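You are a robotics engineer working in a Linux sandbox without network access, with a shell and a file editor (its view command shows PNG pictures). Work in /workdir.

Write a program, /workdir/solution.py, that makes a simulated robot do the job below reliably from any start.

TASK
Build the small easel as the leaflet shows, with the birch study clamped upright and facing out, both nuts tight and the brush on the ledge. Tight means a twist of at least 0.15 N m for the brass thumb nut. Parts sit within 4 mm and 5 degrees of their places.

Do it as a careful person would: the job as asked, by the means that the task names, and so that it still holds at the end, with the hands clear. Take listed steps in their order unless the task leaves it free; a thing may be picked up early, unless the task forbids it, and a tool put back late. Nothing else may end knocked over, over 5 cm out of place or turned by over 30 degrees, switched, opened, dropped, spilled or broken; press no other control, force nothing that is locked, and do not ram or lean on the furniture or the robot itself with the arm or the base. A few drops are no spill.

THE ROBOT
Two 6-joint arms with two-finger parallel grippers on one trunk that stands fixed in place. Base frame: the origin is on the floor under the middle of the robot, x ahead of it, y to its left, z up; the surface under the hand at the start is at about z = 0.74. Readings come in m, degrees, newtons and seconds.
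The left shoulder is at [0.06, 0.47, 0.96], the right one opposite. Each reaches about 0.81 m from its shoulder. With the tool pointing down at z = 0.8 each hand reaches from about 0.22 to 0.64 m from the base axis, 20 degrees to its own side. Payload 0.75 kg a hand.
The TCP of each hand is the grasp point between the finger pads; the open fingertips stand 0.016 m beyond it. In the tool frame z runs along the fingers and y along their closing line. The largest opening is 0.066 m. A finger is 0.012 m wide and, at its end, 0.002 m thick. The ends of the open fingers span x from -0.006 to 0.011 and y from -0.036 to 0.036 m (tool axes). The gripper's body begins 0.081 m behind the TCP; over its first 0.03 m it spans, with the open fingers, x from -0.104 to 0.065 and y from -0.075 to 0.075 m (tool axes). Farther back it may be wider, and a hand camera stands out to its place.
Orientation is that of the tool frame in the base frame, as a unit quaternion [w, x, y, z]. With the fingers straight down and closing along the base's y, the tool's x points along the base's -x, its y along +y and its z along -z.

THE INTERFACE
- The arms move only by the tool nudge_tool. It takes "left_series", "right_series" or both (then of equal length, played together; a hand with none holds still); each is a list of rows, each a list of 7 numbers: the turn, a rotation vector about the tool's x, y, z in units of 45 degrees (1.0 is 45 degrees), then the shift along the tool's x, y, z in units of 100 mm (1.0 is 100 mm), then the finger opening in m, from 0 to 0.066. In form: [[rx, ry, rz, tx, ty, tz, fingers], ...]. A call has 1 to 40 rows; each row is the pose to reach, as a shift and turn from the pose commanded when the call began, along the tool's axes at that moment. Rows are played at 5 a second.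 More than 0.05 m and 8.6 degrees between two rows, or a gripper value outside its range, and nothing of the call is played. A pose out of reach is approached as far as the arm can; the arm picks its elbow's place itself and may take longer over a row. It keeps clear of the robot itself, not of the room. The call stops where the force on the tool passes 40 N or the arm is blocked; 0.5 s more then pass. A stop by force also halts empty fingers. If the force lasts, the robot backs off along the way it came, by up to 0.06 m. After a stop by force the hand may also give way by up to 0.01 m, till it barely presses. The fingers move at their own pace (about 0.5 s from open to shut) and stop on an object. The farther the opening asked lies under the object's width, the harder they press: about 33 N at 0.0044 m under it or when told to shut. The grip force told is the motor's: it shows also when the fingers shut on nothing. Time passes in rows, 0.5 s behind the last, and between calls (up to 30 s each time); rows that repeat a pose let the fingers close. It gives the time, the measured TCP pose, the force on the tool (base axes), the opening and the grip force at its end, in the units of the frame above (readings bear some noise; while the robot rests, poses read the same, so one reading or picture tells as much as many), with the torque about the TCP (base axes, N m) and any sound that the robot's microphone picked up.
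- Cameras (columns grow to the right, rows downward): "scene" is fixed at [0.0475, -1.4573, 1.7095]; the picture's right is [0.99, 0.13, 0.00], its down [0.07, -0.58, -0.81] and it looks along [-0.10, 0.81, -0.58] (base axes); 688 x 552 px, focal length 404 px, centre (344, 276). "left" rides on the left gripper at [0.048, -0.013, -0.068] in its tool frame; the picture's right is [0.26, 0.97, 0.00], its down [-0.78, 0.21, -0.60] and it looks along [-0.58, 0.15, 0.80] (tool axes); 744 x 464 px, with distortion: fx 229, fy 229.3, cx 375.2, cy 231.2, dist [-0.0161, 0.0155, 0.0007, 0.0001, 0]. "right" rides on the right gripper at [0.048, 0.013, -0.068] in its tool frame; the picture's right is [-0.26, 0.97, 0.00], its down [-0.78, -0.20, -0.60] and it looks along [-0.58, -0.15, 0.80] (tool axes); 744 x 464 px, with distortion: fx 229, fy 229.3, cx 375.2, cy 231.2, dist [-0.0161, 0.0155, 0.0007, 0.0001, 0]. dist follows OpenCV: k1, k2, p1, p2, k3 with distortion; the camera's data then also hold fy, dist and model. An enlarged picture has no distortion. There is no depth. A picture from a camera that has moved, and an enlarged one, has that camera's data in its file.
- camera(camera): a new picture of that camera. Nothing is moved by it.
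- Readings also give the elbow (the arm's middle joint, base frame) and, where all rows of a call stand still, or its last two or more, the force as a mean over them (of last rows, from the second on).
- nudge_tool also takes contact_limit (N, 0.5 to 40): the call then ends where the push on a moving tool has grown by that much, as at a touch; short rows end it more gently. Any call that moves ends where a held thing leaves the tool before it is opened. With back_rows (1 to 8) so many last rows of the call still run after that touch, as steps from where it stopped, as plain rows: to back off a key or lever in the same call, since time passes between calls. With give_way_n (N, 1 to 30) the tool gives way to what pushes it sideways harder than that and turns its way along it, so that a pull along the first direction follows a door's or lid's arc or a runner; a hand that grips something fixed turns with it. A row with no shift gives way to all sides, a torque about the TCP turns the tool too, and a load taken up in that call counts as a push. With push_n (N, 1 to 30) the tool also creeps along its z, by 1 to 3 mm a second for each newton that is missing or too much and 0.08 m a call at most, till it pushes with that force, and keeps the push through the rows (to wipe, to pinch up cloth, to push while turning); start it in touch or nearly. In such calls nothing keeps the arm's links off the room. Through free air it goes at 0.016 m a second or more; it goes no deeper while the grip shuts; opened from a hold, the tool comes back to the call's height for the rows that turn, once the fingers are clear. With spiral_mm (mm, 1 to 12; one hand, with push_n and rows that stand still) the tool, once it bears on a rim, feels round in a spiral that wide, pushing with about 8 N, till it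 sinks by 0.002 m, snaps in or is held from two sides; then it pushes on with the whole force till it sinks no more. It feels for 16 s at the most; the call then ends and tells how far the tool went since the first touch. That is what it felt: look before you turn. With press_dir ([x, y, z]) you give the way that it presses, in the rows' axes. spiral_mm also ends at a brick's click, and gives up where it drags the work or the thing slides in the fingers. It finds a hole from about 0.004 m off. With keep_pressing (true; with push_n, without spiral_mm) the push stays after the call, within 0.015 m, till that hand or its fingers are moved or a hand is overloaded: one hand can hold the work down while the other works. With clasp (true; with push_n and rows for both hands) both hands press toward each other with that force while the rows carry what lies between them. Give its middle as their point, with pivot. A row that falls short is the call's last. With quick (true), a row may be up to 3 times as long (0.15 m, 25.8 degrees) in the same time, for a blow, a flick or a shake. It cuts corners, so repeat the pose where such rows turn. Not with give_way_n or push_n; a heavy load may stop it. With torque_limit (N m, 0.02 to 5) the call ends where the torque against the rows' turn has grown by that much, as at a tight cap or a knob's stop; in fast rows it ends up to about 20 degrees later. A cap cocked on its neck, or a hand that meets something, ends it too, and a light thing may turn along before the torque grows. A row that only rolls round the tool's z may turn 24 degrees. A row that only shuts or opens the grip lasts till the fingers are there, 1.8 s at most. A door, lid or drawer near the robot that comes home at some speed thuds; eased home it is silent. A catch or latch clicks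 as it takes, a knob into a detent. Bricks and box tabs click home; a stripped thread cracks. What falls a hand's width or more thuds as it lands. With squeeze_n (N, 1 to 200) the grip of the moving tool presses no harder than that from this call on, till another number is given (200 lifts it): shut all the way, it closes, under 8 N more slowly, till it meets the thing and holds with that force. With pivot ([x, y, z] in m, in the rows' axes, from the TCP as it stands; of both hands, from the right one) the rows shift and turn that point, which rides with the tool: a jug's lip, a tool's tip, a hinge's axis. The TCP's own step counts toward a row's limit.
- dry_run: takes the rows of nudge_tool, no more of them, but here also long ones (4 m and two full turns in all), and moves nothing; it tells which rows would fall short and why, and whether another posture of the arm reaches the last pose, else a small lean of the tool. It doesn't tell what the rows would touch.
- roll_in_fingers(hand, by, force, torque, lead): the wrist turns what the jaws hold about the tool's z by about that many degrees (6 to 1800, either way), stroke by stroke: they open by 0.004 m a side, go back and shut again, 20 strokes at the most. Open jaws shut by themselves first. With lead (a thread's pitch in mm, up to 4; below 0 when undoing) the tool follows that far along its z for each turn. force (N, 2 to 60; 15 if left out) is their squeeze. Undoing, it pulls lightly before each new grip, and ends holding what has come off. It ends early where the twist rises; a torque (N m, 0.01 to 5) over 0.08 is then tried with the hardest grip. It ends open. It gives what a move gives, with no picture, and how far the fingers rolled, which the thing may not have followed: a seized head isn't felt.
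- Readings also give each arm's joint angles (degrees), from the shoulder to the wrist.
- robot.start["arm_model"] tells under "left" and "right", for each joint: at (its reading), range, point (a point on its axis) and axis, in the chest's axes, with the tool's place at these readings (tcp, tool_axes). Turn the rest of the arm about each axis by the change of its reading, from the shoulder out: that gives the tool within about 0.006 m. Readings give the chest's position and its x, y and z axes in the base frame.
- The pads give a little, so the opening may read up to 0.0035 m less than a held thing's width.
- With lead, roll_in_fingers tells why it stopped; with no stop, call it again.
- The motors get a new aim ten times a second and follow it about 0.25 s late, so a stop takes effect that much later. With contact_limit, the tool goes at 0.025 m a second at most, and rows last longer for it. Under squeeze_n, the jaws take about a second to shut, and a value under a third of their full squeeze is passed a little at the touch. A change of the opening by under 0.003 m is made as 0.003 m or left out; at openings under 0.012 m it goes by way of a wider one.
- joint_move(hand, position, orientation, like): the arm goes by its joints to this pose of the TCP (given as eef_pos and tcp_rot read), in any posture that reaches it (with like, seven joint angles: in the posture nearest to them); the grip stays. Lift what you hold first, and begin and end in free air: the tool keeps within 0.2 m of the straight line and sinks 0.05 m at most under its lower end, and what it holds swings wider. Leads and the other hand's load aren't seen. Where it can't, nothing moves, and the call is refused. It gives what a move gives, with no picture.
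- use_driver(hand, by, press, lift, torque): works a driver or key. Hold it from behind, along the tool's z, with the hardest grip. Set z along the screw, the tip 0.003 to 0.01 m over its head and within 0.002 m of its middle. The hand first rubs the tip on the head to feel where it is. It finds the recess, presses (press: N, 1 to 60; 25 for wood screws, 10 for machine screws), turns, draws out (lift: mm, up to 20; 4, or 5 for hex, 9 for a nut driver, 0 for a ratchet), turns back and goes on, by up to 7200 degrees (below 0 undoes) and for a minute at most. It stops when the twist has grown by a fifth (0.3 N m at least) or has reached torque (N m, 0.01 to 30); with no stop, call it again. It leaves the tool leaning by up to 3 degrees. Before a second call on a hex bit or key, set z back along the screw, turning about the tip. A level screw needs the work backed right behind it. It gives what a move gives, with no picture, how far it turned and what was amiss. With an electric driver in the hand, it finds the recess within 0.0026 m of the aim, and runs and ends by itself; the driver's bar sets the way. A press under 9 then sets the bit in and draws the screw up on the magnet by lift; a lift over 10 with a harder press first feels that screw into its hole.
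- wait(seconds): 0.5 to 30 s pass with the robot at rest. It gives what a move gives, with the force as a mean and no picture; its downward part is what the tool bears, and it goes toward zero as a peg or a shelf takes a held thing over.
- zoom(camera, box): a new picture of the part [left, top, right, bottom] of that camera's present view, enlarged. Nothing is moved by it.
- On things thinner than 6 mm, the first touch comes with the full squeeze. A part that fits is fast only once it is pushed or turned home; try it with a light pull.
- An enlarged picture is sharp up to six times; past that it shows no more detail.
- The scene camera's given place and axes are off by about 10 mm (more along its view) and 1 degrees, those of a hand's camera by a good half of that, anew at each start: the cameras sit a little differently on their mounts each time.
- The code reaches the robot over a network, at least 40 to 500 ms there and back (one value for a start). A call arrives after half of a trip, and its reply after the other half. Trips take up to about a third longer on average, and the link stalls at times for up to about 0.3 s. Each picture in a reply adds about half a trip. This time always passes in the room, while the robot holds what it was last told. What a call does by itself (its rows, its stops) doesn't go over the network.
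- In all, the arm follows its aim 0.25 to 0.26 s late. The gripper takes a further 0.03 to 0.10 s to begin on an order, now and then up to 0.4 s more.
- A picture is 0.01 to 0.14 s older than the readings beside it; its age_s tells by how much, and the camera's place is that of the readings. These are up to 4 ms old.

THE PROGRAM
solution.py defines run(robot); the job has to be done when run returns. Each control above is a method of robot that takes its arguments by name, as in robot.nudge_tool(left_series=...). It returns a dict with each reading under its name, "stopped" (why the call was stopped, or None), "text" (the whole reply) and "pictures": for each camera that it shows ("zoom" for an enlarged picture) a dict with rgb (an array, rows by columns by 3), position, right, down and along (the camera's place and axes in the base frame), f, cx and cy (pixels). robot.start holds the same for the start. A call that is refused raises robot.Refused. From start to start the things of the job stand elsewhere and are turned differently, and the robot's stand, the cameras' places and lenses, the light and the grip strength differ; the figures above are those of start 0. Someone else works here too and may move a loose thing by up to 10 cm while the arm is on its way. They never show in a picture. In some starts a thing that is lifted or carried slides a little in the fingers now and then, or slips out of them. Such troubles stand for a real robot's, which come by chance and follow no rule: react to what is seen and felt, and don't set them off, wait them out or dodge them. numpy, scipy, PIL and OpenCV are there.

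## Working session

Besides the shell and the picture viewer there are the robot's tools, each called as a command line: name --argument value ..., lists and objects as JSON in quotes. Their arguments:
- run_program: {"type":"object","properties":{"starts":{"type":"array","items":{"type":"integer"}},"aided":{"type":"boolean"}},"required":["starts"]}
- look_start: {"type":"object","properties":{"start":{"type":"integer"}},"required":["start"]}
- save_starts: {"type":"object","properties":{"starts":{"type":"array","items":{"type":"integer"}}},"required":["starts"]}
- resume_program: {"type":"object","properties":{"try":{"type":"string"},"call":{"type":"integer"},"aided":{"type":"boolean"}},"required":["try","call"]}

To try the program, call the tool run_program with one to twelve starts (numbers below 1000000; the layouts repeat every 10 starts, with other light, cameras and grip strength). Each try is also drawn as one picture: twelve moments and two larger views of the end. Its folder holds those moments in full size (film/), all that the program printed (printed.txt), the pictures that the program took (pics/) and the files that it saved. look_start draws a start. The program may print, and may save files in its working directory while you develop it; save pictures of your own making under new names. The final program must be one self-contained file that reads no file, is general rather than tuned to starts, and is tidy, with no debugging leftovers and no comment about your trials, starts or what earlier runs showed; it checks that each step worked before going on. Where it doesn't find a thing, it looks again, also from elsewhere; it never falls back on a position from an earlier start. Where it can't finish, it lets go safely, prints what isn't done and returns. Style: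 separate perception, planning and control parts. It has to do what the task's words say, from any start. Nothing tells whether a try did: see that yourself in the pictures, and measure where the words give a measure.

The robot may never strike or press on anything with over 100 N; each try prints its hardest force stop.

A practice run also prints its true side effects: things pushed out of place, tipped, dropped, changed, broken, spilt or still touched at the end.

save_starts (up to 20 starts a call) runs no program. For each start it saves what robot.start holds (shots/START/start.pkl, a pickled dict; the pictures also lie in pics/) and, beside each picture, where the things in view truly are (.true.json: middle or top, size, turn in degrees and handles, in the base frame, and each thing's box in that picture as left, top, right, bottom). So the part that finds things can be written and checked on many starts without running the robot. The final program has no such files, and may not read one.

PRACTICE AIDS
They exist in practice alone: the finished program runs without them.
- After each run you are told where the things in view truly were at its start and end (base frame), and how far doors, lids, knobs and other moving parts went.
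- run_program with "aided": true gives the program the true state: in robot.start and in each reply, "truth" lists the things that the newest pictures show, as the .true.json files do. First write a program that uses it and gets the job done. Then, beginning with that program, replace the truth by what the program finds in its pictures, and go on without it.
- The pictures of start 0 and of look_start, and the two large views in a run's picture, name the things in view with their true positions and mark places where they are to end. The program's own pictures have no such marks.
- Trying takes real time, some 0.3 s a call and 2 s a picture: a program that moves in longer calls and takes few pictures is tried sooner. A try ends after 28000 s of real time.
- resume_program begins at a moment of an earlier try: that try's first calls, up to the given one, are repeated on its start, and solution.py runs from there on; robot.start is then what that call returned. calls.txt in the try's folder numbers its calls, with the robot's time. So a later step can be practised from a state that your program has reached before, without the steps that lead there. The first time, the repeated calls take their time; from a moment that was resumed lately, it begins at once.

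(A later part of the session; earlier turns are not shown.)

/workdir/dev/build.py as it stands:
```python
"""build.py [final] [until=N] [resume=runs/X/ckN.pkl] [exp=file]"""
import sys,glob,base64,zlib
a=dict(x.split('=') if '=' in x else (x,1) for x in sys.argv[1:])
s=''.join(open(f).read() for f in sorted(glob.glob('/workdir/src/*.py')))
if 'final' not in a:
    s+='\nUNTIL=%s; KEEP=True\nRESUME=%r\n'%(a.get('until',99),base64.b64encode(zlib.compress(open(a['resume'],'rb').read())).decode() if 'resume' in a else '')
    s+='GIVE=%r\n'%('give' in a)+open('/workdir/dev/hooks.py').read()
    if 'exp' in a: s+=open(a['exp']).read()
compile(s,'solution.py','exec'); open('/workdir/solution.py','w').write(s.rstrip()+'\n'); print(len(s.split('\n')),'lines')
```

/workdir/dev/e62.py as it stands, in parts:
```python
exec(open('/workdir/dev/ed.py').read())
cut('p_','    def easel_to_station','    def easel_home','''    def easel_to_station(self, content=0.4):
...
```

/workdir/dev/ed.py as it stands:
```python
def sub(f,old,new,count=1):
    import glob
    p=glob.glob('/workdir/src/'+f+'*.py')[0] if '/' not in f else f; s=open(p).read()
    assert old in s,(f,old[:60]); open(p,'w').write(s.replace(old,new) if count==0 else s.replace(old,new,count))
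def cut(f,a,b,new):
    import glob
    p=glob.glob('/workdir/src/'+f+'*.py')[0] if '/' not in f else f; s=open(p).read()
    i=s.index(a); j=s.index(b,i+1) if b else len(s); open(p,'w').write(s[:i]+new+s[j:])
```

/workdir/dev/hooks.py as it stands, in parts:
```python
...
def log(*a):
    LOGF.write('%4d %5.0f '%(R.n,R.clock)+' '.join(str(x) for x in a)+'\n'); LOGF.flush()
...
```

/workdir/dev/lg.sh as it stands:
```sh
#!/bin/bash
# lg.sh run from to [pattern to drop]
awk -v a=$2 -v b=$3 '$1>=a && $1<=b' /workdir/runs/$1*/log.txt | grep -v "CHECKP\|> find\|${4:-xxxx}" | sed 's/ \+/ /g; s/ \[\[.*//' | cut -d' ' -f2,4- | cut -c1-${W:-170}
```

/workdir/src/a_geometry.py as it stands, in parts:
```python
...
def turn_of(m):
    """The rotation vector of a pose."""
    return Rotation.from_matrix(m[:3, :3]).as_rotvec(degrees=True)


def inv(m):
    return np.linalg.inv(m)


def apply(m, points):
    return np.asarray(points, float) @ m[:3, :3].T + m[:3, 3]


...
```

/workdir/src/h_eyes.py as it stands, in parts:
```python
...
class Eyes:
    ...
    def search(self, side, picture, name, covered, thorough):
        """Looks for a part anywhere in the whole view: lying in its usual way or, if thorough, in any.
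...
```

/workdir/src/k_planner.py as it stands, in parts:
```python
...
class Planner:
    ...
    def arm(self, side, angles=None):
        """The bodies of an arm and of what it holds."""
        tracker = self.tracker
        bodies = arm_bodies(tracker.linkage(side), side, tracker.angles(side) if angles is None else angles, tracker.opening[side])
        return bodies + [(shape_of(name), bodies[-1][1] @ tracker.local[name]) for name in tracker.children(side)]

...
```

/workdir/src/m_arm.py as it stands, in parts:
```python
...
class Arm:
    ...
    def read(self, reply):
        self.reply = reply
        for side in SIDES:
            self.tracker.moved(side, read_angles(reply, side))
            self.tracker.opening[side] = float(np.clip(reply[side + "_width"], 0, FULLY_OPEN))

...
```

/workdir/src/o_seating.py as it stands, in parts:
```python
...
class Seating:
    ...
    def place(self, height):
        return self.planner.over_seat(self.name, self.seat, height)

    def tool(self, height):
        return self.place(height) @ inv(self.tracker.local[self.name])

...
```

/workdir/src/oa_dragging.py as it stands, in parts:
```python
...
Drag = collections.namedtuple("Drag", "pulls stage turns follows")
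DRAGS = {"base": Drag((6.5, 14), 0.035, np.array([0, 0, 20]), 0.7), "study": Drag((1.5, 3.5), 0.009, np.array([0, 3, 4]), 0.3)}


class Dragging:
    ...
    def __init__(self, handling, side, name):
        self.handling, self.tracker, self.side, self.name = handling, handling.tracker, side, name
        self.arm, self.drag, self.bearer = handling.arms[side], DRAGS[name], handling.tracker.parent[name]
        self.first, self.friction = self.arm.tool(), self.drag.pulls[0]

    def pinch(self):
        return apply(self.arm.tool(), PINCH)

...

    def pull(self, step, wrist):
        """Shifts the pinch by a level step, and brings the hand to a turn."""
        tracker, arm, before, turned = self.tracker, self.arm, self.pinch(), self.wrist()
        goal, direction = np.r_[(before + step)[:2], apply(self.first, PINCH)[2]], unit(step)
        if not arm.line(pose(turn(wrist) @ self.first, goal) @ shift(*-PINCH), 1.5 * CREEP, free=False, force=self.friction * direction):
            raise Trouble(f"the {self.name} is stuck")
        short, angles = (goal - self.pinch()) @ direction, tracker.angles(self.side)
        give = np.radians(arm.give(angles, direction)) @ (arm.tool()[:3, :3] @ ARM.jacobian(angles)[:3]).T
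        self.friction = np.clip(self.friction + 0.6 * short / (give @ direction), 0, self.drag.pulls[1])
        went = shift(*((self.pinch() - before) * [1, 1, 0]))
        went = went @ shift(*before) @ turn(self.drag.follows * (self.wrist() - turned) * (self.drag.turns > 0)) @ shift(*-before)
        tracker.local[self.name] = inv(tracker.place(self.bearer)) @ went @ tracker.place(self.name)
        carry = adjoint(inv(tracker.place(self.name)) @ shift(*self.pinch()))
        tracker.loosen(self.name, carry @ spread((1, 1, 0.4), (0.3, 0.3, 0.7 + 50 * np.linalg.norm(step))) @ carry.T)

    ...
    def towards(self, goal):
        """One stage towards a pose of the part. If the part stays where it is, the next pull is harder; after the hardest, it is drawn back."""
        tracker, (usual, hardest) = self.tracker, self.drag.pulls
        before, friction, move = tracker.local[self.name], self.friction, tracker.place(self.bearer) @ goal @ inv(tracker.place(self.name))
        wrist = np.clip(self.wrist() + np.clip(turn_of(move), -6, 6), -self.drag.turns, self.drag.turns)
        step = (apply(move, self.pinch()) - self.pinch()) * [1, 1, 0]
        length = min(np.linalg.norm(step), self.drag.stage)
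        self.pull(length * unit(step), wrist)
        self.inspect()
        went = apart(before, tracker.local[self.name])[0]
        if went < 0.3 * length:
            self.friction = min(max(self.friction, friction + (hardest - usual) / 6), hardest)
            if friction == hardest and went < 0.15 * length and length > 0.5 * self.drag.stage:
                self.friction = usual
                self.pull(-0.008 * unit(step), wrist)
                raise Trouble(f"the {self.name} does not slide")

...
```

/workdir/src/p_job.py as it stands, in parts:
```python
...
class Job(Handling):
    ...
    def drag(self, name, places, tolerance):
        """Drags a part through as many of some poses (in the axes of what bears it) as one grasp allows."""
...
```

```bash
cd /workdir; W=170 dev/lg.sh 034_start73 885 916 | grep -v " = " | grep -E "PLAN|drag|move|TROUB" | head -40; for s in 70 71 72 74 75 76 77 78 79; do echo == $s; grep "\* drag base" runs/034_start$s/log.txt | awk '{for(i=1;i<=NF;i++){if($i=="yaw")printf "%s/%s ",$(i+1),$(i+3)}}'; echo; done
```

```text
885 move right 19mm err [-0.1 -0.3 -0.1] 0.3deg F [-1.6 -1.4 2.8] w 36.9
887 move left 445mm err [-0.3 -0.9 -0.1] 0.3deg F [-5.6 5.6 -2.1] w 36.9
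888 move right 35mm contact err [ 0. -2. -0.3] 1.7deg F [-9.8 -8.1 4.9] w 24.7
890 * drag base [ 436.2 -236.3 751.1] yaw -6.1 wrist 1.1 friction 7.0 study [-35.3 -0.3 59.4] [0.2 1.5 0.2]
891 move right 15mm contact err [ 0.8 -1. -0.4] 1.7deg F [-9.5 -5.8 3. ] w 26.5
893 * drag base [ 447.1 -230.8 750.9] yaw -7.5 wrist 5.6 friction 7.0 study [-35.3 -0.3 59.6] [0.1 1.5 0.1]
894 move right 9mm contact err [ 1.2 -1.6 -0.1] 1.4deg F [-5.9 -6.4 1.7] w 27.8
896 * drag base [ 453.3 -225.7 750.8] yaw -8.2 wrist 10.3 friction 7.4 study [-35.3 -0.3 59.9] [-0.1 1.6 -0.1]
897 move right 14mm contact err [ 1.7 -3.6 -0.2] 1.7deg F [-8.1 -8.6 4.4] w 28.6
899 * drag base [ 458.2 -215.8 750.6] yaw -8.6 wrist 14.7 friction 8.6 study [-35.4 -0. 59.9] [ 0. 1.5 -0.1]
900 move right 15mm contact err [ 1.8 -1.1 0.1] 1.3deg F [ -5.6 -10.4 2.4] w 29.1
902 * drag base [ 463.4 -202.4 750.6] yaw -9.3 wrist 18.7 friction 8.9 study [-35.4 -0.3 59.8] [ 0. 1.4 -0.1]
903 move right 13mm contact err [ 2.1 -1.2 0.3] 1.1deg F [ -3.1 -10. 0.1] w 29.1
905 * drag base [ 466.5 -191.8 750.9] yaw -10.2 wrist 19.0 friction 9.2 study [-35.5 -0.3 59.6] [ 0.1 1.5 -0.1]
906 move right 7mm contact err [ 0.6 -0.9 0.4] 0.8deg F [ -1.8 -11.2 1.9] w 28.9
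908 * drag base [ 466. -185.1 750.9] yaw -9.8 wrist 19.3 friction 9.5 study [-35.6 -0.3 59.6] [ 0.1 1.5 -0. ]
909 move right 13mm contact err [-3.1 4.3 0.3] 0.7deg F [ -3.7 -10.8 1.7] w 28.6
911 * drag base [ 464.1 -166.9 750.6] yaw -8.8 wrist 20.2 friction 8.1 study [-35.6 -0.4 59.8] [ 0. 1.5 -0. ]
912 move right 8mm contact err [ 1.5 -1.2 0.7] 0.8deg F [ -3.8 -10.5 0.1] w 28.6
914 * drag base [ 466.3 -161.5 750.8] yaw -9.6 wrist 19.4 friction 8.4 study [-35.5 -0.3 59.7] [ 0.1 1.5 -0.1]
915 move right 7mm contact err [ 2.1 -1.6 0.8] 1.1deg F [ -1.6 -11.4 1.3] w 28.3
== 70
3.3/1.1 2.7/-0.4 1.1/-1.7 1.0/-1.5 0.9/-1.6 1.1/-1.1 0.7/-1.4 1.6/-1.0 2.2/-0.9 2.2/-0.4 -2.6/-2.8 -2.1/-1.3 -0.6/0.2 0.4/1.0 -0.2/0.1 -0.0/0.2 0.1/0.3 -1.4/-0.5 -1.4/0.2 -1.4/0.6 -1.5/1.3 -0.6/2.2 1.7/2.8 1.9/0.8 1.7/-0.3 1.7/-0.2 1.2/-0.9 1.2/-1.4 1.2/-1.6 1.2/-1.8 1.2/-2.1 1.3/-2.2 1.3/-2.1 
== 71
0.8/0.4 1.4/0.7 2.1/1.1 2.4/0.8 2.3/0.4 1.9/0.1 1.3/-0.4 0.8/-0.4 0.8/-0.4 -3.0/-1.5 -1.3/0.7 -0.7/1.1 -0.3/1.3 -0.6/0.9 -0.2/1.2 -0.9/0.9 -2.2/0.7 -2.2/1.5 -0.7/3.1 -0.4/3.4 -0.6/2.7 0.1/2.3 1.0/1.7 1.0/1.6 1.1/-0.4 1.0/-0.6 
== 72
1.3/0.4 1.4/0.4 2.5/1.0 3.0/0.9 2.6/0.2 2.5/-0.0 2.4/-0.0 2.3/-0.3 0.5/-1.2 -0.8/-1.2 -1.8/-0.9 -0.4/0.4 -0.4/0.8 -5.1/-0.2 -2.6/4.0 -0.4/6.4 0.4/6.5 1.0/5.9 1.7/5.2 1.0/3.9 0.6/3.3 -1.3/2.8 -0.9/4.0 -0.3/4.4 -0.1/4.8 0.0/5.2 0.1/5.0 
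== 74
0.7/0.5 1.0/0.4 1.6/0.8 2.0/0.8 1.5/0.3 1.6/0.2 1.5/0.1 0.5/-0.3 -0.5/-0.6 -3.1/-1.5 -3.1/-0.2 -3.1/0.8 -3.1/2.4 -3.1/3.8 -3.3/5.4 -0.8/6.0 -0.7/6.0 -5.0/-0.9 -5.6/2.2 -1.3/6.6 -0.6/6.8 -0.2/6.3 1.3/5.9 1.0/4.3 -0.1/2.7 -0.1/2.3 -3.0/-1.3 -2.8/-0.1 -2.8/1.0 -2.8/2.4 -2.7/3.8 -2.6/5.4 -2.3/6.5 -1.7/7.6 -1.7/7.6 
== 75
-1.9/-0.8 -2.0/-0.5 -1.0/0.6 -0.9/0.6 -0.7/0.8 -1.5/0.2 -1.5/0.0 -3.7/-0.3 -1.8/2.1 -1.9/2.3 -1.3/2.8 -2.1/2.6 -4.5/3.0 -4.2/5.6 -3.9/8.0 -4.1/10.2 -3.0/12.7 -3.4/13.8 -3.4/16.2 -3.4/16.1 -3.2/2.1 -3.1/3.9 -3.1/5.6 -3.2/6.8 -2.1/8.6 -0.9/9.5 -0.9/9.5 -0.9/9.6 
== 76
0.2/0.4 1.7/1.3 1.9/1.0 1.6/0.7 1.7/0.7 1.8/0.7 1.6/0.4 1.5/0.4 0.3/-0.3 -0.8/-0.6 -2.3/-1.0 -0.9/0.4 -0.9/0.2 -5.6/-0.5 -3.9/3.7 -4.1/5.7 -2.6/8.4 -1.6/9.9 -0.7/10.7 -0.0/10.9 -1.0/9.8 0.8/11.1 -1.2/9.3 -1.3/9.0 -2.2/-0.0 -2.2/0.7 -2.2/2.1 -2.2/3.2 -2.2/4.6 -1.8/5.6 -0.3/6.5 -0.1/5.9 -0.2/6.1 
== 77
-0.9/0.5 -0.4/1.0 0.3/1.5 1.1/1.6 1.2/1.4 0.7/0.9 0.2/0.7 -0.6/0.4 -0.6/0.4 -1.8/-0.7 -2.7/-1.5 -3.2/-1.2 -3.0/-0.9 -2.8/-0.8 -3.1/-0.9 -1.9/0.1 -1.5/0.3 -1.5/-0.2 
== 78
1.7/0.5 3.2/1.2 4.4/0.7 4.6/-1.1 4.9/-3.5 5.7/-6.2 5.2/-9.7 5.2/-12.8 3.4/-15.5 -0.8/-17.2 -6.4/-14.9 -7.0/-9.2 -5.7/-4.1 -5.6/1.4 -5.1/6.6 -5.1/12.1 -5.2/12.2 -8.1/4.9 -10.0/9.6 -10.1/15.0 -9.6/19.9 -9.5/19.8 -9.9/19.3 -11.3/19.0 -11.0/19.7 -10.8/19.6 -10.7/19.2 -10.5/19.9 -10.7/19.5 -9.4/19.9 -10.2/19.5 -10.3/19.7 -10.3/19.5 -11.1/4.9 -10.7/9.8 -9.0/14.3 -7.0/19.1 -6.4/19.4 -6.5/18.8 -6.1/18.8 -4.0/19.8 -4.0/19.3 -3.2/19.3 -2.6/19.4 -2.7/19.1 -2.6/19.2 -2.6/18.8 -4.6/1.7 -5.0/5.6 -5.2/10.5 -5.2/14.9 -5.2/18.8 -4.8/19.4 1.9/17.2 1.5/14.7 1.5/14.5 -0.6/-1.1 -0.4/0.1 -0.1/0.8 -0.1/1.6 -0.1/1.7 -0.4/2.3 1.7/2.1 1.8/2.1 
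== 79
0.1/0.3 1.4/1.1 1.7/1.0 1.6/0.6 1.6/0.3 1.5/0.1 1.5/0.1 0.7/-0.4 -0.2/-0.5 -0.2/-0.2 -4.8/-1.3 -3.4/1.7 -3.3/2.8 -1.9/4.6 -0.9/5.6 -0.9/5.4 -1.0/5.3 -4.1/4.6 -3.1/7.5 -2.0/9.3 -2.0/10.0 -2.4/10.7 -2.0/11.8 -2.2/12.7 -2.0/12.6 -2.0/1.0 -2.1/1.6 -1.7/2.3 -1.7/2.6 -1.7/2.9 -1.6/3.4 -1.6/3.6 -1.5/3.4 
```

```bash
cd /workdir; cat > dev/t59.py <<'E'
import re,glob,numpy as np
rows=[]
for d in sorted(glob.glob('/workdir/runs/03[34]_start*')):
    w=None;prev=None;y0=None;last=0.0;w0=None
    for l in open(d+'/log.txt'):
        if 'PLAN drag base' in l: y0=last;prev=None
        m=re.search(r'grip \w+ 0.0 -> ([\d.]+)',l)
        if m: w0=float(m.group(1))
        m=re.search(r'contact.* w ([\d.]+)',l)
        if m: w=float(m.group(1))
        m=re.search(r'\* drag base \[(.*?)\] yaw (\S+) wrist (\S+)',l)
        if m:
            p=np.array(m.group(1).split(),float);y=float(m.group(2));wr=float(m.group(3));last=y
            rows.append((abs(wr-(y-y0)),w-w0))
r=np.array(rows)
for a in range(0,30,2):
    s=r[(r[:,0]>=a)&(r[:,0]<a+2)]
    if len(s): print(a,len(s),np.round(np.percentile(s[:,1],[20,50,80]),1))
E
python dev/t59.py; W=170 dev/lg.sh 034_start78 905 1060 | grep -E "PLAN|\* drag|TROUB|grip right 0|grip left 0" | cut -c1-130 | head -60
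```

```text
0 174 [0.  0.  0.1]
2 193 [0.1 0.2 0.4]
4 78 [0.4 0.7 1.1]
6 60 [1.  1.5 1.9]
8 22 [1.6 1.9 2.2]
10 24 [2.  2.3 3.1]
12 14 [2.5 3.1 3.8]
14 10 [2.9 4.  4.8]
16 5 [2.2 4.1 7.8]
18 5 [3.3 3.3 7. ]
20 2 [8.1 8.1 8.2]
22 1 [4.9 4.9 4.9]
24 13 [4.5 5.1 5.3]
26 4 [4.8 4.9 5.1]
28 4 [4.4 4.9 5.3]
907 PLAN drag base 29 [right,pinch[-84. 107. 13.] z[ 0.5 0. -0.9] y[0. 1. 0.],26] [501. -8.8 751. ]
915 grip right 0.0 -> 23.8 20.0
919 * drag base [ 429.3 -251. 751.5] yaw -8.1 wrist 4.9 friction 5.8 study [-36.6 -3.3 61. ] [-0. 1.6 0. ]
922 * drag base [ 435.5 -247.3 751.2] yaw -10.0 wrist 9.6 friction 6.1 study [-35.7 -3.2 59.9] [-0. 1.5 0. ]
925 * drag base [ 436. -246. 751.4] yaw -10.1 wrist 15.0 friction 6.0 study [-35.6 -3.3 59.7] [-0. 1.5 -0. ]
928 * drag base [ 435.3 -245.9 751.3] yaw -9.6 wrist 19.9 friction 4.5 study [-35.5 -3.3 59.8] [-0.1 1.6 -0.1]
931 * drag base [ 435.5 -246.1 751.3] yaw -9.5 wrist 19.8 friction 5.1 study [-35.5 -3.4 59.7] [-0.1 1.6 -0. ]
934 * drag base [ 436.6 -245.7 751.7] yaw -9.9 wrist 19.3 friction 5.3 study [-35.5 -3.4 59.8] [-0. 1.7 -0. ]
937 * drag base [ 440.7 -239.2 751.3] yaw -11.3 wrist 19.0 friction 6.4 study [-35.4 -3.7 59.6] [-0.2 1.5 -0.1]
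940 * drag base [ 440.7 -236.5 751.3] yaw -11.0 wrist 19.7 friction 6.8 study [-35.5 -3.6 59.8] [-0.2 1.6 -0.2]
943 * drag base [ 440.7 -236.2 751.1] yaw -10.8 wrist 19.6 friction 7.0 study [-35.5 -3.5 60. ] [-0.2 1.7 -0.2]
946 * drag base [ 440. -236. 751.2] yaw -10.7 wrist 19.2 friction 8.1 study [-35.4 -3.4 59.9] [-0.1 1.7 -0.1]
949 * drag base [ 439.8 -235.6 751.4] yaw -10.5 wrist 19.9 friction 8.1 study [-35.3 -3.4 59.9] [-0.1 1.8 -0.1]
952 * drag base [ 440.3 -234.8 751.7] yaw -10.7 wrist 19.5 friction 8.1 study [-35.3 -3.4 60. ] [-0. 1.9 -0. ]
955 * drag base [ 439.9 -237.1 751.1] yaw -9.4 wrist 19.9 friction 6.5 study [-35.3 -3.3 60. ] [-0.1 1.8 -0. ]
958 * drag base [ 441.6 -235.9 751.1] yaw -10.2 wrist 19.5 friction 6.6 study [-35.3 -3.2 59.9] [-0.1 1.8 -0.1]
961 * drag base [ 441.7 -235.6 751.2] yaw -10.3 wrist 19.7 friction 6.8 study [-35.3 -3.2 60. ] [-0.1 1.9 -0.1]
966 * drag base [ 441.4 -235.6 751.4] yaw -10.3 wrist 19.5 friction 6.8 study [-35.4 -2.9 59.7] [0.1 1.7 0. ]
966 PLAN drag base 26 [right,pinch[-72. 107. 13.] z[ 0.8 0. -0.6] y[0. 1. 0.],23] [501.1 -8.8 751. ]
973 grip right 0.0 -> 23.8 20.3
977 * drag base [ 447. -223.4 751.5] yaw -11.1 wrist 4.9 friction 7.2 study [-35.6 -3.1 59.6] [0.1 1.8 0.1]
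980 * drag base [ 452.6 -210. 751.2] yaw -10.7 wrist 9.8 friction 7.7 study [-35.6 -3. 59.5] [0.1 1.7 0.1]
983 * drag base [ 460.6 -196.4 750.9] yaw -9.0 wrist 14.3 friction 8.5 study [-35.6 -2.9 59.5] [0.1 1.7 0.1]
986 * drag base [ 463.9 -185.6 750.9] yaw -7.0 wrist 19.1 friction 8.0 study [-35.6 -2.7 59.6] [0.1 1.7 0. ]
989 * drag base [ 465.4 -173.6 750.9] yaw -6.4 wrist 19.4 friction 7.9 study [-35.5 -2.7 59.8] [0. 1.6 0. ]
992 * drag base [ 467.7 -164.6 750.9] yaw -6.5 wrist 18.8 friction 8.6 study [-35.5 -2.7 59.9] [-0. 1.5 0. ]
995 * drag base [ 468. -157.7 750.8] yaw -6.1 wrist 18.8 friction 9.3 study [-35.5 -2.8 60. ] [-0.1 1.5 0. ]
998 * drag base [ 466.7 -137.9 750.9] yaw -4.0 wrist 19.8 friction 8.1 study [-35.3 -2.9 60. ] [-0.2 1.4 0.1]
```

```bash
cd /workdir; cp -r src backup/src_11; python - <<'E'
exec(open('dev/ed.py').read())
sub('oa_','''"study": Drag((1.5, 3.5), 0.009, np.array([0, 3, 4]), 0.3)}
''','''"study": Drag((1.5, 3.5), 0.009, np.array([0, 3, 4]), 0.3)}
WEDGE = 12
''')
sub('oa_','''        self.first, self.friction = self.arm.tool(), self.drag.pulls[0]
''','''        self.first, self.start, self.friction = self.arm.tool(), self.tracker.place(name), self.drag.pulls[0]
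''')
sub('oa_','''    def pull(self, step, wrist):''','''    def steered(self, wanted):
        """The hand's turn that turns the part on. A hand that is further than WEDGE ahead of the part would twist off it."""
        taken = turn_of(self.tracker.place(self.name) @ inv(self.start))
        wrist = np.clip(self.wrist() + np.clip(wanted, -6, 6), taken - WEDGE, taken + WEDGE)
        return np.clip(wrist, -self.drag.turns, self.drag.turns)

    def pull(self, step, wrist):''')
sub('oa_','''        wrist = np.clip(self.wrist() + np.clip(turn_of(move), -6, 6), -self.drag.turns, self.drag.turns)
        step = (apply(move, self.pinch()) - self.pinch()) * [1, 1, 0]
''','''        step, wrist = (apply(move, self.pinch()) - self.pinch()) * [1, 1, 0], self.steered(turn_of(move))
''')
E
grep -n "STEP 1[2-7]" runs/034_start78/log.txt runs/034_start73/log.txt; W=170 dev/lg.sh 034_start78 440 540 | grep -E "PLAN|\* drag|TROUB|grip right 0|grip left 0" | cut -c1-130 | head -40
```

```text
runs/034_start78/log.txt:685: 439   696 STEP 12
runs/034_start78/log.txt:777: 500   771 STEP 13
runs/034_start78/log.txt:1079: 702  1258 STEP 14
runs/034_start78/log.txt:1368: 907  1719 STEP 15
runs/034_start78/log.txt:1628:1091  1929 STEP 16
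runs/034_start78/log.txt:1672:1112  1973 STEP 17
runs/034_start73/log.txt:766: 484   773 STEP 12
runs/034_start73/log.txt:862: 548   849 STEP 13
runs/034_start73/log.txt:1115: 719  1288 STEP 14
runs/034_start73/log.txt:1343: 878  1678 STEP 15
runs/034_start73/log.txt:1538:1015  1842 STEP 16
runs/034_start73/log.txt:1553:1017  1847 STEP 17
446 grip right 0.0 -> 23.8 19.5
450 * drag base [485.2 -39.2 751.1] yaw 1.7 wrist 0.5 friction 6.6 study [-36.7 0.7 59.8] [-0.1 2. 0.1]
453 * drag base [472.9 -70.2 751.1] yaw 3.2 wrist 1.2 friction 6.8 study [-36.5 0.6 59.8] [-0.2 1.9 0. ]
456 * drag base [470.7 -95.8 751. ] yaw 4.4 wrist 0.7 friction 8.7 study [-35.8 0.2 59.7] [-0.3 1.4 -0.1]
459 * drag base [ 471.6 -110.3 750.9] yaw 4.6 wrist -1.1 friction 9.6 study [-35.7 0.1 59.8] [-0.3 1.4 -0.2]
462 * drag base [ 472.3 -122.7 750.9] yaw 4.9 wrist -3.5 friction 10.2 study [-35.7 -0.1 59.9] [-0.4 1.4 -0.1]
465 * drag base [ 471.1 -142.1 751. ] yaw 5.7 wrist -6.2 friction 9.8 study [-35.7 -0.1 60.1] [-0.3 1.4 -0.1]
468 * drag base [ 471.2 -159. 751.1] yaw 5.2 wrist -9.7 friction 10.2 study [-35.6 -0.1 60.2] [-0.3 1.3 -0. ]
471 * drag base [ 471.5 -177.1 751. ] yaw 5.2 wrist -12.8 friction 10.5 study [-35.4 -0.7 60.2] [-0.1 1.5 0. ]
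474 * drag base [ 463.8 -201.1 751. ] yaw 3.4 wrist -15.5 friction 11.5 study [-35.4 -0.9 60.2] [-0.1 1.5 0. ]
477 * drag base [ 449.1 -231.8 751. ] yaw -0.8 wrist -17.2 friction 11.8 study [-35.4 -0.9 60.3] [-0.1 1.6 0. ]
480 * drag base [ 425.1 -254.4 751.3] yaw -6.4 wrist -14.9 friction 10.5 study [-36.1 -0.1 60.4] [ 0.5 2.1 -0.3]
483 * drag base [ 422.3 -260. 751.3] yaw -7.0 wrist -9.2 friction 9.2 study [-37.2 0.5 60.4] [0.8 2.7 0.1]
486 * drag base [ 426.6 -254.4 751.4] yaw -5.7 wrist -4.1 friction 7.4 study [-37.3 0.8 60.4] [1. 2.8 0.2]
489 * drag base [ 421.2 -257.1 751.4] yaw -5.6 wrist 1.4 friction 6.4 study [-37.2 0.9 60.4] [1.2 3. 0.2]
492 * drag base [ 422.2 -255.6 751.2] yaw -5.1 wrist 6.6 friction 6.6 study [-37.2 0.7 60.4] [1.2 3. 0.2]
495 * drag base [ 422. -255.5 751.3] yaw -5.1 wrist 12.1 friction 6.5 study [-37.1 0.7 60.5] [1.3 3.2 0.1]
500 * drag base [ 422.1 -255.5 751.2] yaw -5.2 wrist 12.2 friction 7.8 study [-37.2 0.5 60.4] [1.2 3.1 0.1]
500 PLAN nut 1 [left,pinch[ 2.8 -0.5 9.5] z[ 0.6 -0.1 -0.8] y[-0.2 -1. 0. ],lay 0.6] [ -47. 50. 76. -48. 34. -101.]
510 grip left 0.0 -> 23.6 20.4
512 PLAN nut 1 [left,pinch[ 1.7 -0.3 9.3] z[ 0.6 -0.1 -0.8] y[-0.2 -1. 0. ],lay 0.5] [ -49. 51. 75. -45. 34. -105.]
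522 PLAN nut 1 [right,pinch[ 1.5 -0.3 8. ] z[ 0. -0. -1.] y[-0.2 -1. 0. ],seat 0.3] [ 34. 28. 62. 6. 98. 125.]
530 grip right 0.0 -> 23.6 20.1
532 PLAN nut 1 [right,pinch[ 2. -0.4 7.6] z[ 0. 0. -1.] y[-0.2 -1. -0. ],seat 0.1] [ 34. 28. 62. 6. 98. -115.]
```

```bash
cd /workdir; python dev/lint.py; ls runs/034_start78/ck09* runs/034_start78/ck04*; python dev/build.py resume=runs/034_start78/ck0907.pkl until=16
```

```text
lines 2863 longest 146
runs/034_start78/ck0414.pkl
runs/034_start78/ck0439.pkl
runs/034_start78/ck0907.pkl
runs/034_start78/ck0966.pkl
2987 lines
```

resume_program --try "034_start78" --call 907

```text
start 78: the program ran to its end; ended at 1903 s after 158 calls; force stops 0; side effects: none; picture: runs/035_start78/film.png
truly, at the start (base frame, m): easel upright middle [0.475, 0.151, 0.759], turned -92.0 degrees; easel upright middle [0.485, 0.209, 0.759], turned -88.0 degrees; easel mast middle [0.465, 0.257, 0.759], turned -89.0 degrees; easel ledge middle [0.405, -0.228, 0.761], turned -17.0 degrees; birch study middle [0.625, -0.275, 0.813], turned -90.0 degrees; easel clamp block middle [0.519, -0.344, 0.763], turned 127.0 degrees; easel head rail middle [0.45, 0.332, 0.758], turned -162.0 degrees; sable brush middle [0.345, -0.02, 0.765], turned -107.0 degrees; brass thumb nut middle [0.659, 0.143, 0.759], turned 126.0 degrees; brass thumb nut middle [0.569, 0.324, 0.759], turned -157.0 degrees; easel base middle [0.508, -0.02, 0.774], turned -90.0 degrees; easel work board middle [0.49, -0.02, 0.759], turned -90.0 degrees; folded painting t-shirt middle [0.47, 0.516, 0.771], turned -89.0 degrees; folded painting t-shirt middle [0.48, 0.52, 0.75], turned -91.0 degrees
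truly, at the end (base frame, m): easel upright middle [0.492, -0.092, 0.878], turned 87.0 degrees; easel upright middle [0.5, 0.046, 0.878], turned -93.0 degrees; easel mast middle [0.498, -0.024, 0.887], turned -93.0 degrees; easel ledge middle [0.466, -0.022, 0.807], turned -93.0 degrees; birch study middle [0.48, -0.027, 0.871], turned -93.0 degrees; easel clamp block middle [0.508, -0.024, 0.934], turned 87.0 degrees; easel head rail middle [0.517, -0.025, 0.972], turned -93.0 degrees; sable brush middle [0.345, -0.02, 0.765], turned -94.0 degrees; brass thumb nut middle [0.524, 0.045, 0.987], turned 78.0 degrees; brass thumb nut middle [0.515, -0.094, 0.987], turned -140.0 degrees; easel work board middle [0.49, -0.02, 0.759], turned -90.0 degrees; easel base middle [0.503, -0.024, 0.774], turned -93.0 degrees; folded painting t-shirt middle [0.47, 0.516, 0.771], turned -89.0 degrees; folded painting t-shirt middle [0.48, 0.52, 0.75], turned -91.0 degrees
calls 1065 clock 1902.2 real 429 cpu 13
```

```bash
cd /workdir; W=170 dev/lg.sh 035_start78 905 1070 | grep -E "PLAN|\* drag|TROUB|grip right 0|grip left 0" | cut -c1-110 | head -70
```

```text
907 PLAN drag base 29 [right,pinch[-84. 107. 13.] z[ 0.5 0. -0.9] y[0. 1. 0.],26] [501. -8.8 751. ]
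915 grip right 0.0 -> 23.8 19.9
919 * drag base [ 429. -251.3 751.4] yaw -8.0 wrist 4.8 friction 6.0 study [-36.7 -2.3 58.7] [ 0.8 1.9 -0.1]
922 * drag base [ 436.4 -246.7 751.4] yaw -10.3 wrist 9.1 friction 5.7 study [-36.2 -2.7 58.8] [ 0.7 1.9 -0.1]
925 * drag base [ 435.6 -246.7 751.5] yaw -10.1 wrist 6.8 friction 5.6 study [-36. -2.9 59. ] [ 0.6 1.9 -0. ]
928 * drag base [ 435.5 -246.6 751.5] yaw -10.0 wrist 7.1 friction 5.8 study [-35.9 -3. 59.1] [ 0.5 1.8 -0.1]
931 * drag base [ 435.7 -246.4 751.4] yaw -9.9 wrist 7.4 friction 7.0 study [-35.9 -3.1 59.3] [ 0.3 1.8 -0.1]
934 * drag base [ 435.4 -245.4 751.5] yaw -9.7 wrist 8.0 friction 6.8 study [-35.8 -3.1 59.4] [ 0.3 1.6 -0.1]
937 * drag base [ 436.4 -246.2 751.2] yaw -9.5 wrist 8.2 friction 6.8 study [-35.8 -3.1 59.5] [ 0.2 1.5 -0.2]
940 * drag base [ 441.3 -238.4 751.3] yaw -11.0 wrist 7.6 friction 7.7 study [-35.9 -3.1 59.6] [ 0. 1.7 -0. ]
943 * drag base [ 441.4 -238.3 751.3] yaw -11.1 wrist 5.8 friction 8.6 study [-36.1 -3.1 59.6] [ 0.1 1.9 -0. ]
946 * drag base [ 441.3 -238.3 751.5] yaw -11.1 wrist 5.7 friction 10.0 study [-35.8 -2.7 59.7] [ 0.4 1.8 -0. 
949 * drag base [ 437.8 -229.6 751.4] yaw -9.3 wrist 7.2 friction 8.5 study [-35.4 -2.9 59.6] [0.2 1.5 0.1]
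952 * drag base [ 444.8 -236.7 751.4] yaw -8.5 wrist 7.5 friction 7.5 study [-35.7 -2.7 59.6] [ 0.5 1.7 -0. ]
955 * drag base [ 448.2 -224.2 751.4] yaw -10.3 wrist 8.5 friction 8.0 study [-35.8 -3. 59.6] [0.1 1.7 0.1]
958 * drag base [ 450.7 -213.2 751.4] yaw -12.1 wrist 7.4 friction 8.1 study [-35.4 -3.1 59.7] [-0. 1.5 0.1]
961 * drag base [ 453. -203.6 751.2] yaw -13.5 wrist 5.6 friction 8.6 study [-35.6 -3. 59.8] [0. 1.7 0.2]
966 * drag base [ 453.3 -203.3 751.2] yaw -13.5 wrist 5.5 friction 8.6 study [-35.6 -3. 59.6] [0.1 1.7 0.2]
966 PLAN drag base 21 [right,pinch[ -84. -107. 13.] z[ 0.2 0. -1. ] y[ 0. -1. 0.],21] [501. -8.7 750.9]
976 grip right 0.0 -> 23.8 19.6
980 * drag base [ 479.5 -190.2 751.4] yaw -7.9 wrist 5.8 friction 6.5 study [-35.5 -3.1 59.7] [-0. 1.6 0.2]
983 * drag base [ 492.3 -164.8 751.1] yaw -4.6 wrist 10.5 friction 7.1 study [-35.9 -3.3 60. ] [-0.1 1.7 0.3]
986 * drag base [ 491.7 -151.4 750.9] yaw -4.9 wrist 14.3 friction 9.8 study [-35.8 -3.5 60.2] [-0.2 1.6 0.3]
989 * drag base [ 491.2 -130. 751.2] yaw -5.2 wrist 19.5 friction 8.7 study [-35.6 -3.8 60.3] [-0.3 1.6 0.2]
992 * drag base [ 491.9 -109.9 751.1] yaw -6.5 wrist 19.3 friction 8.3 study [-35.5 -3.8 60.3] [-0.2 1.4 0.2]
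995 * drag base [493.3 -96.7 751.1] yaw -8.3 wrist 18.3 friction 8.5 study [-35.2 -4.1 60.3] [-0.3 1.2 0.3]
998 * drag base [495. -90.4 751. ] yaw -8.9 wrist 16.9 friction 8.3 study [-35. -4.6 60.3] [-0.4 1.1 0.2]
```

```bash
cd /workdir; python dev/build.py give
```

```text
2987 lines
```

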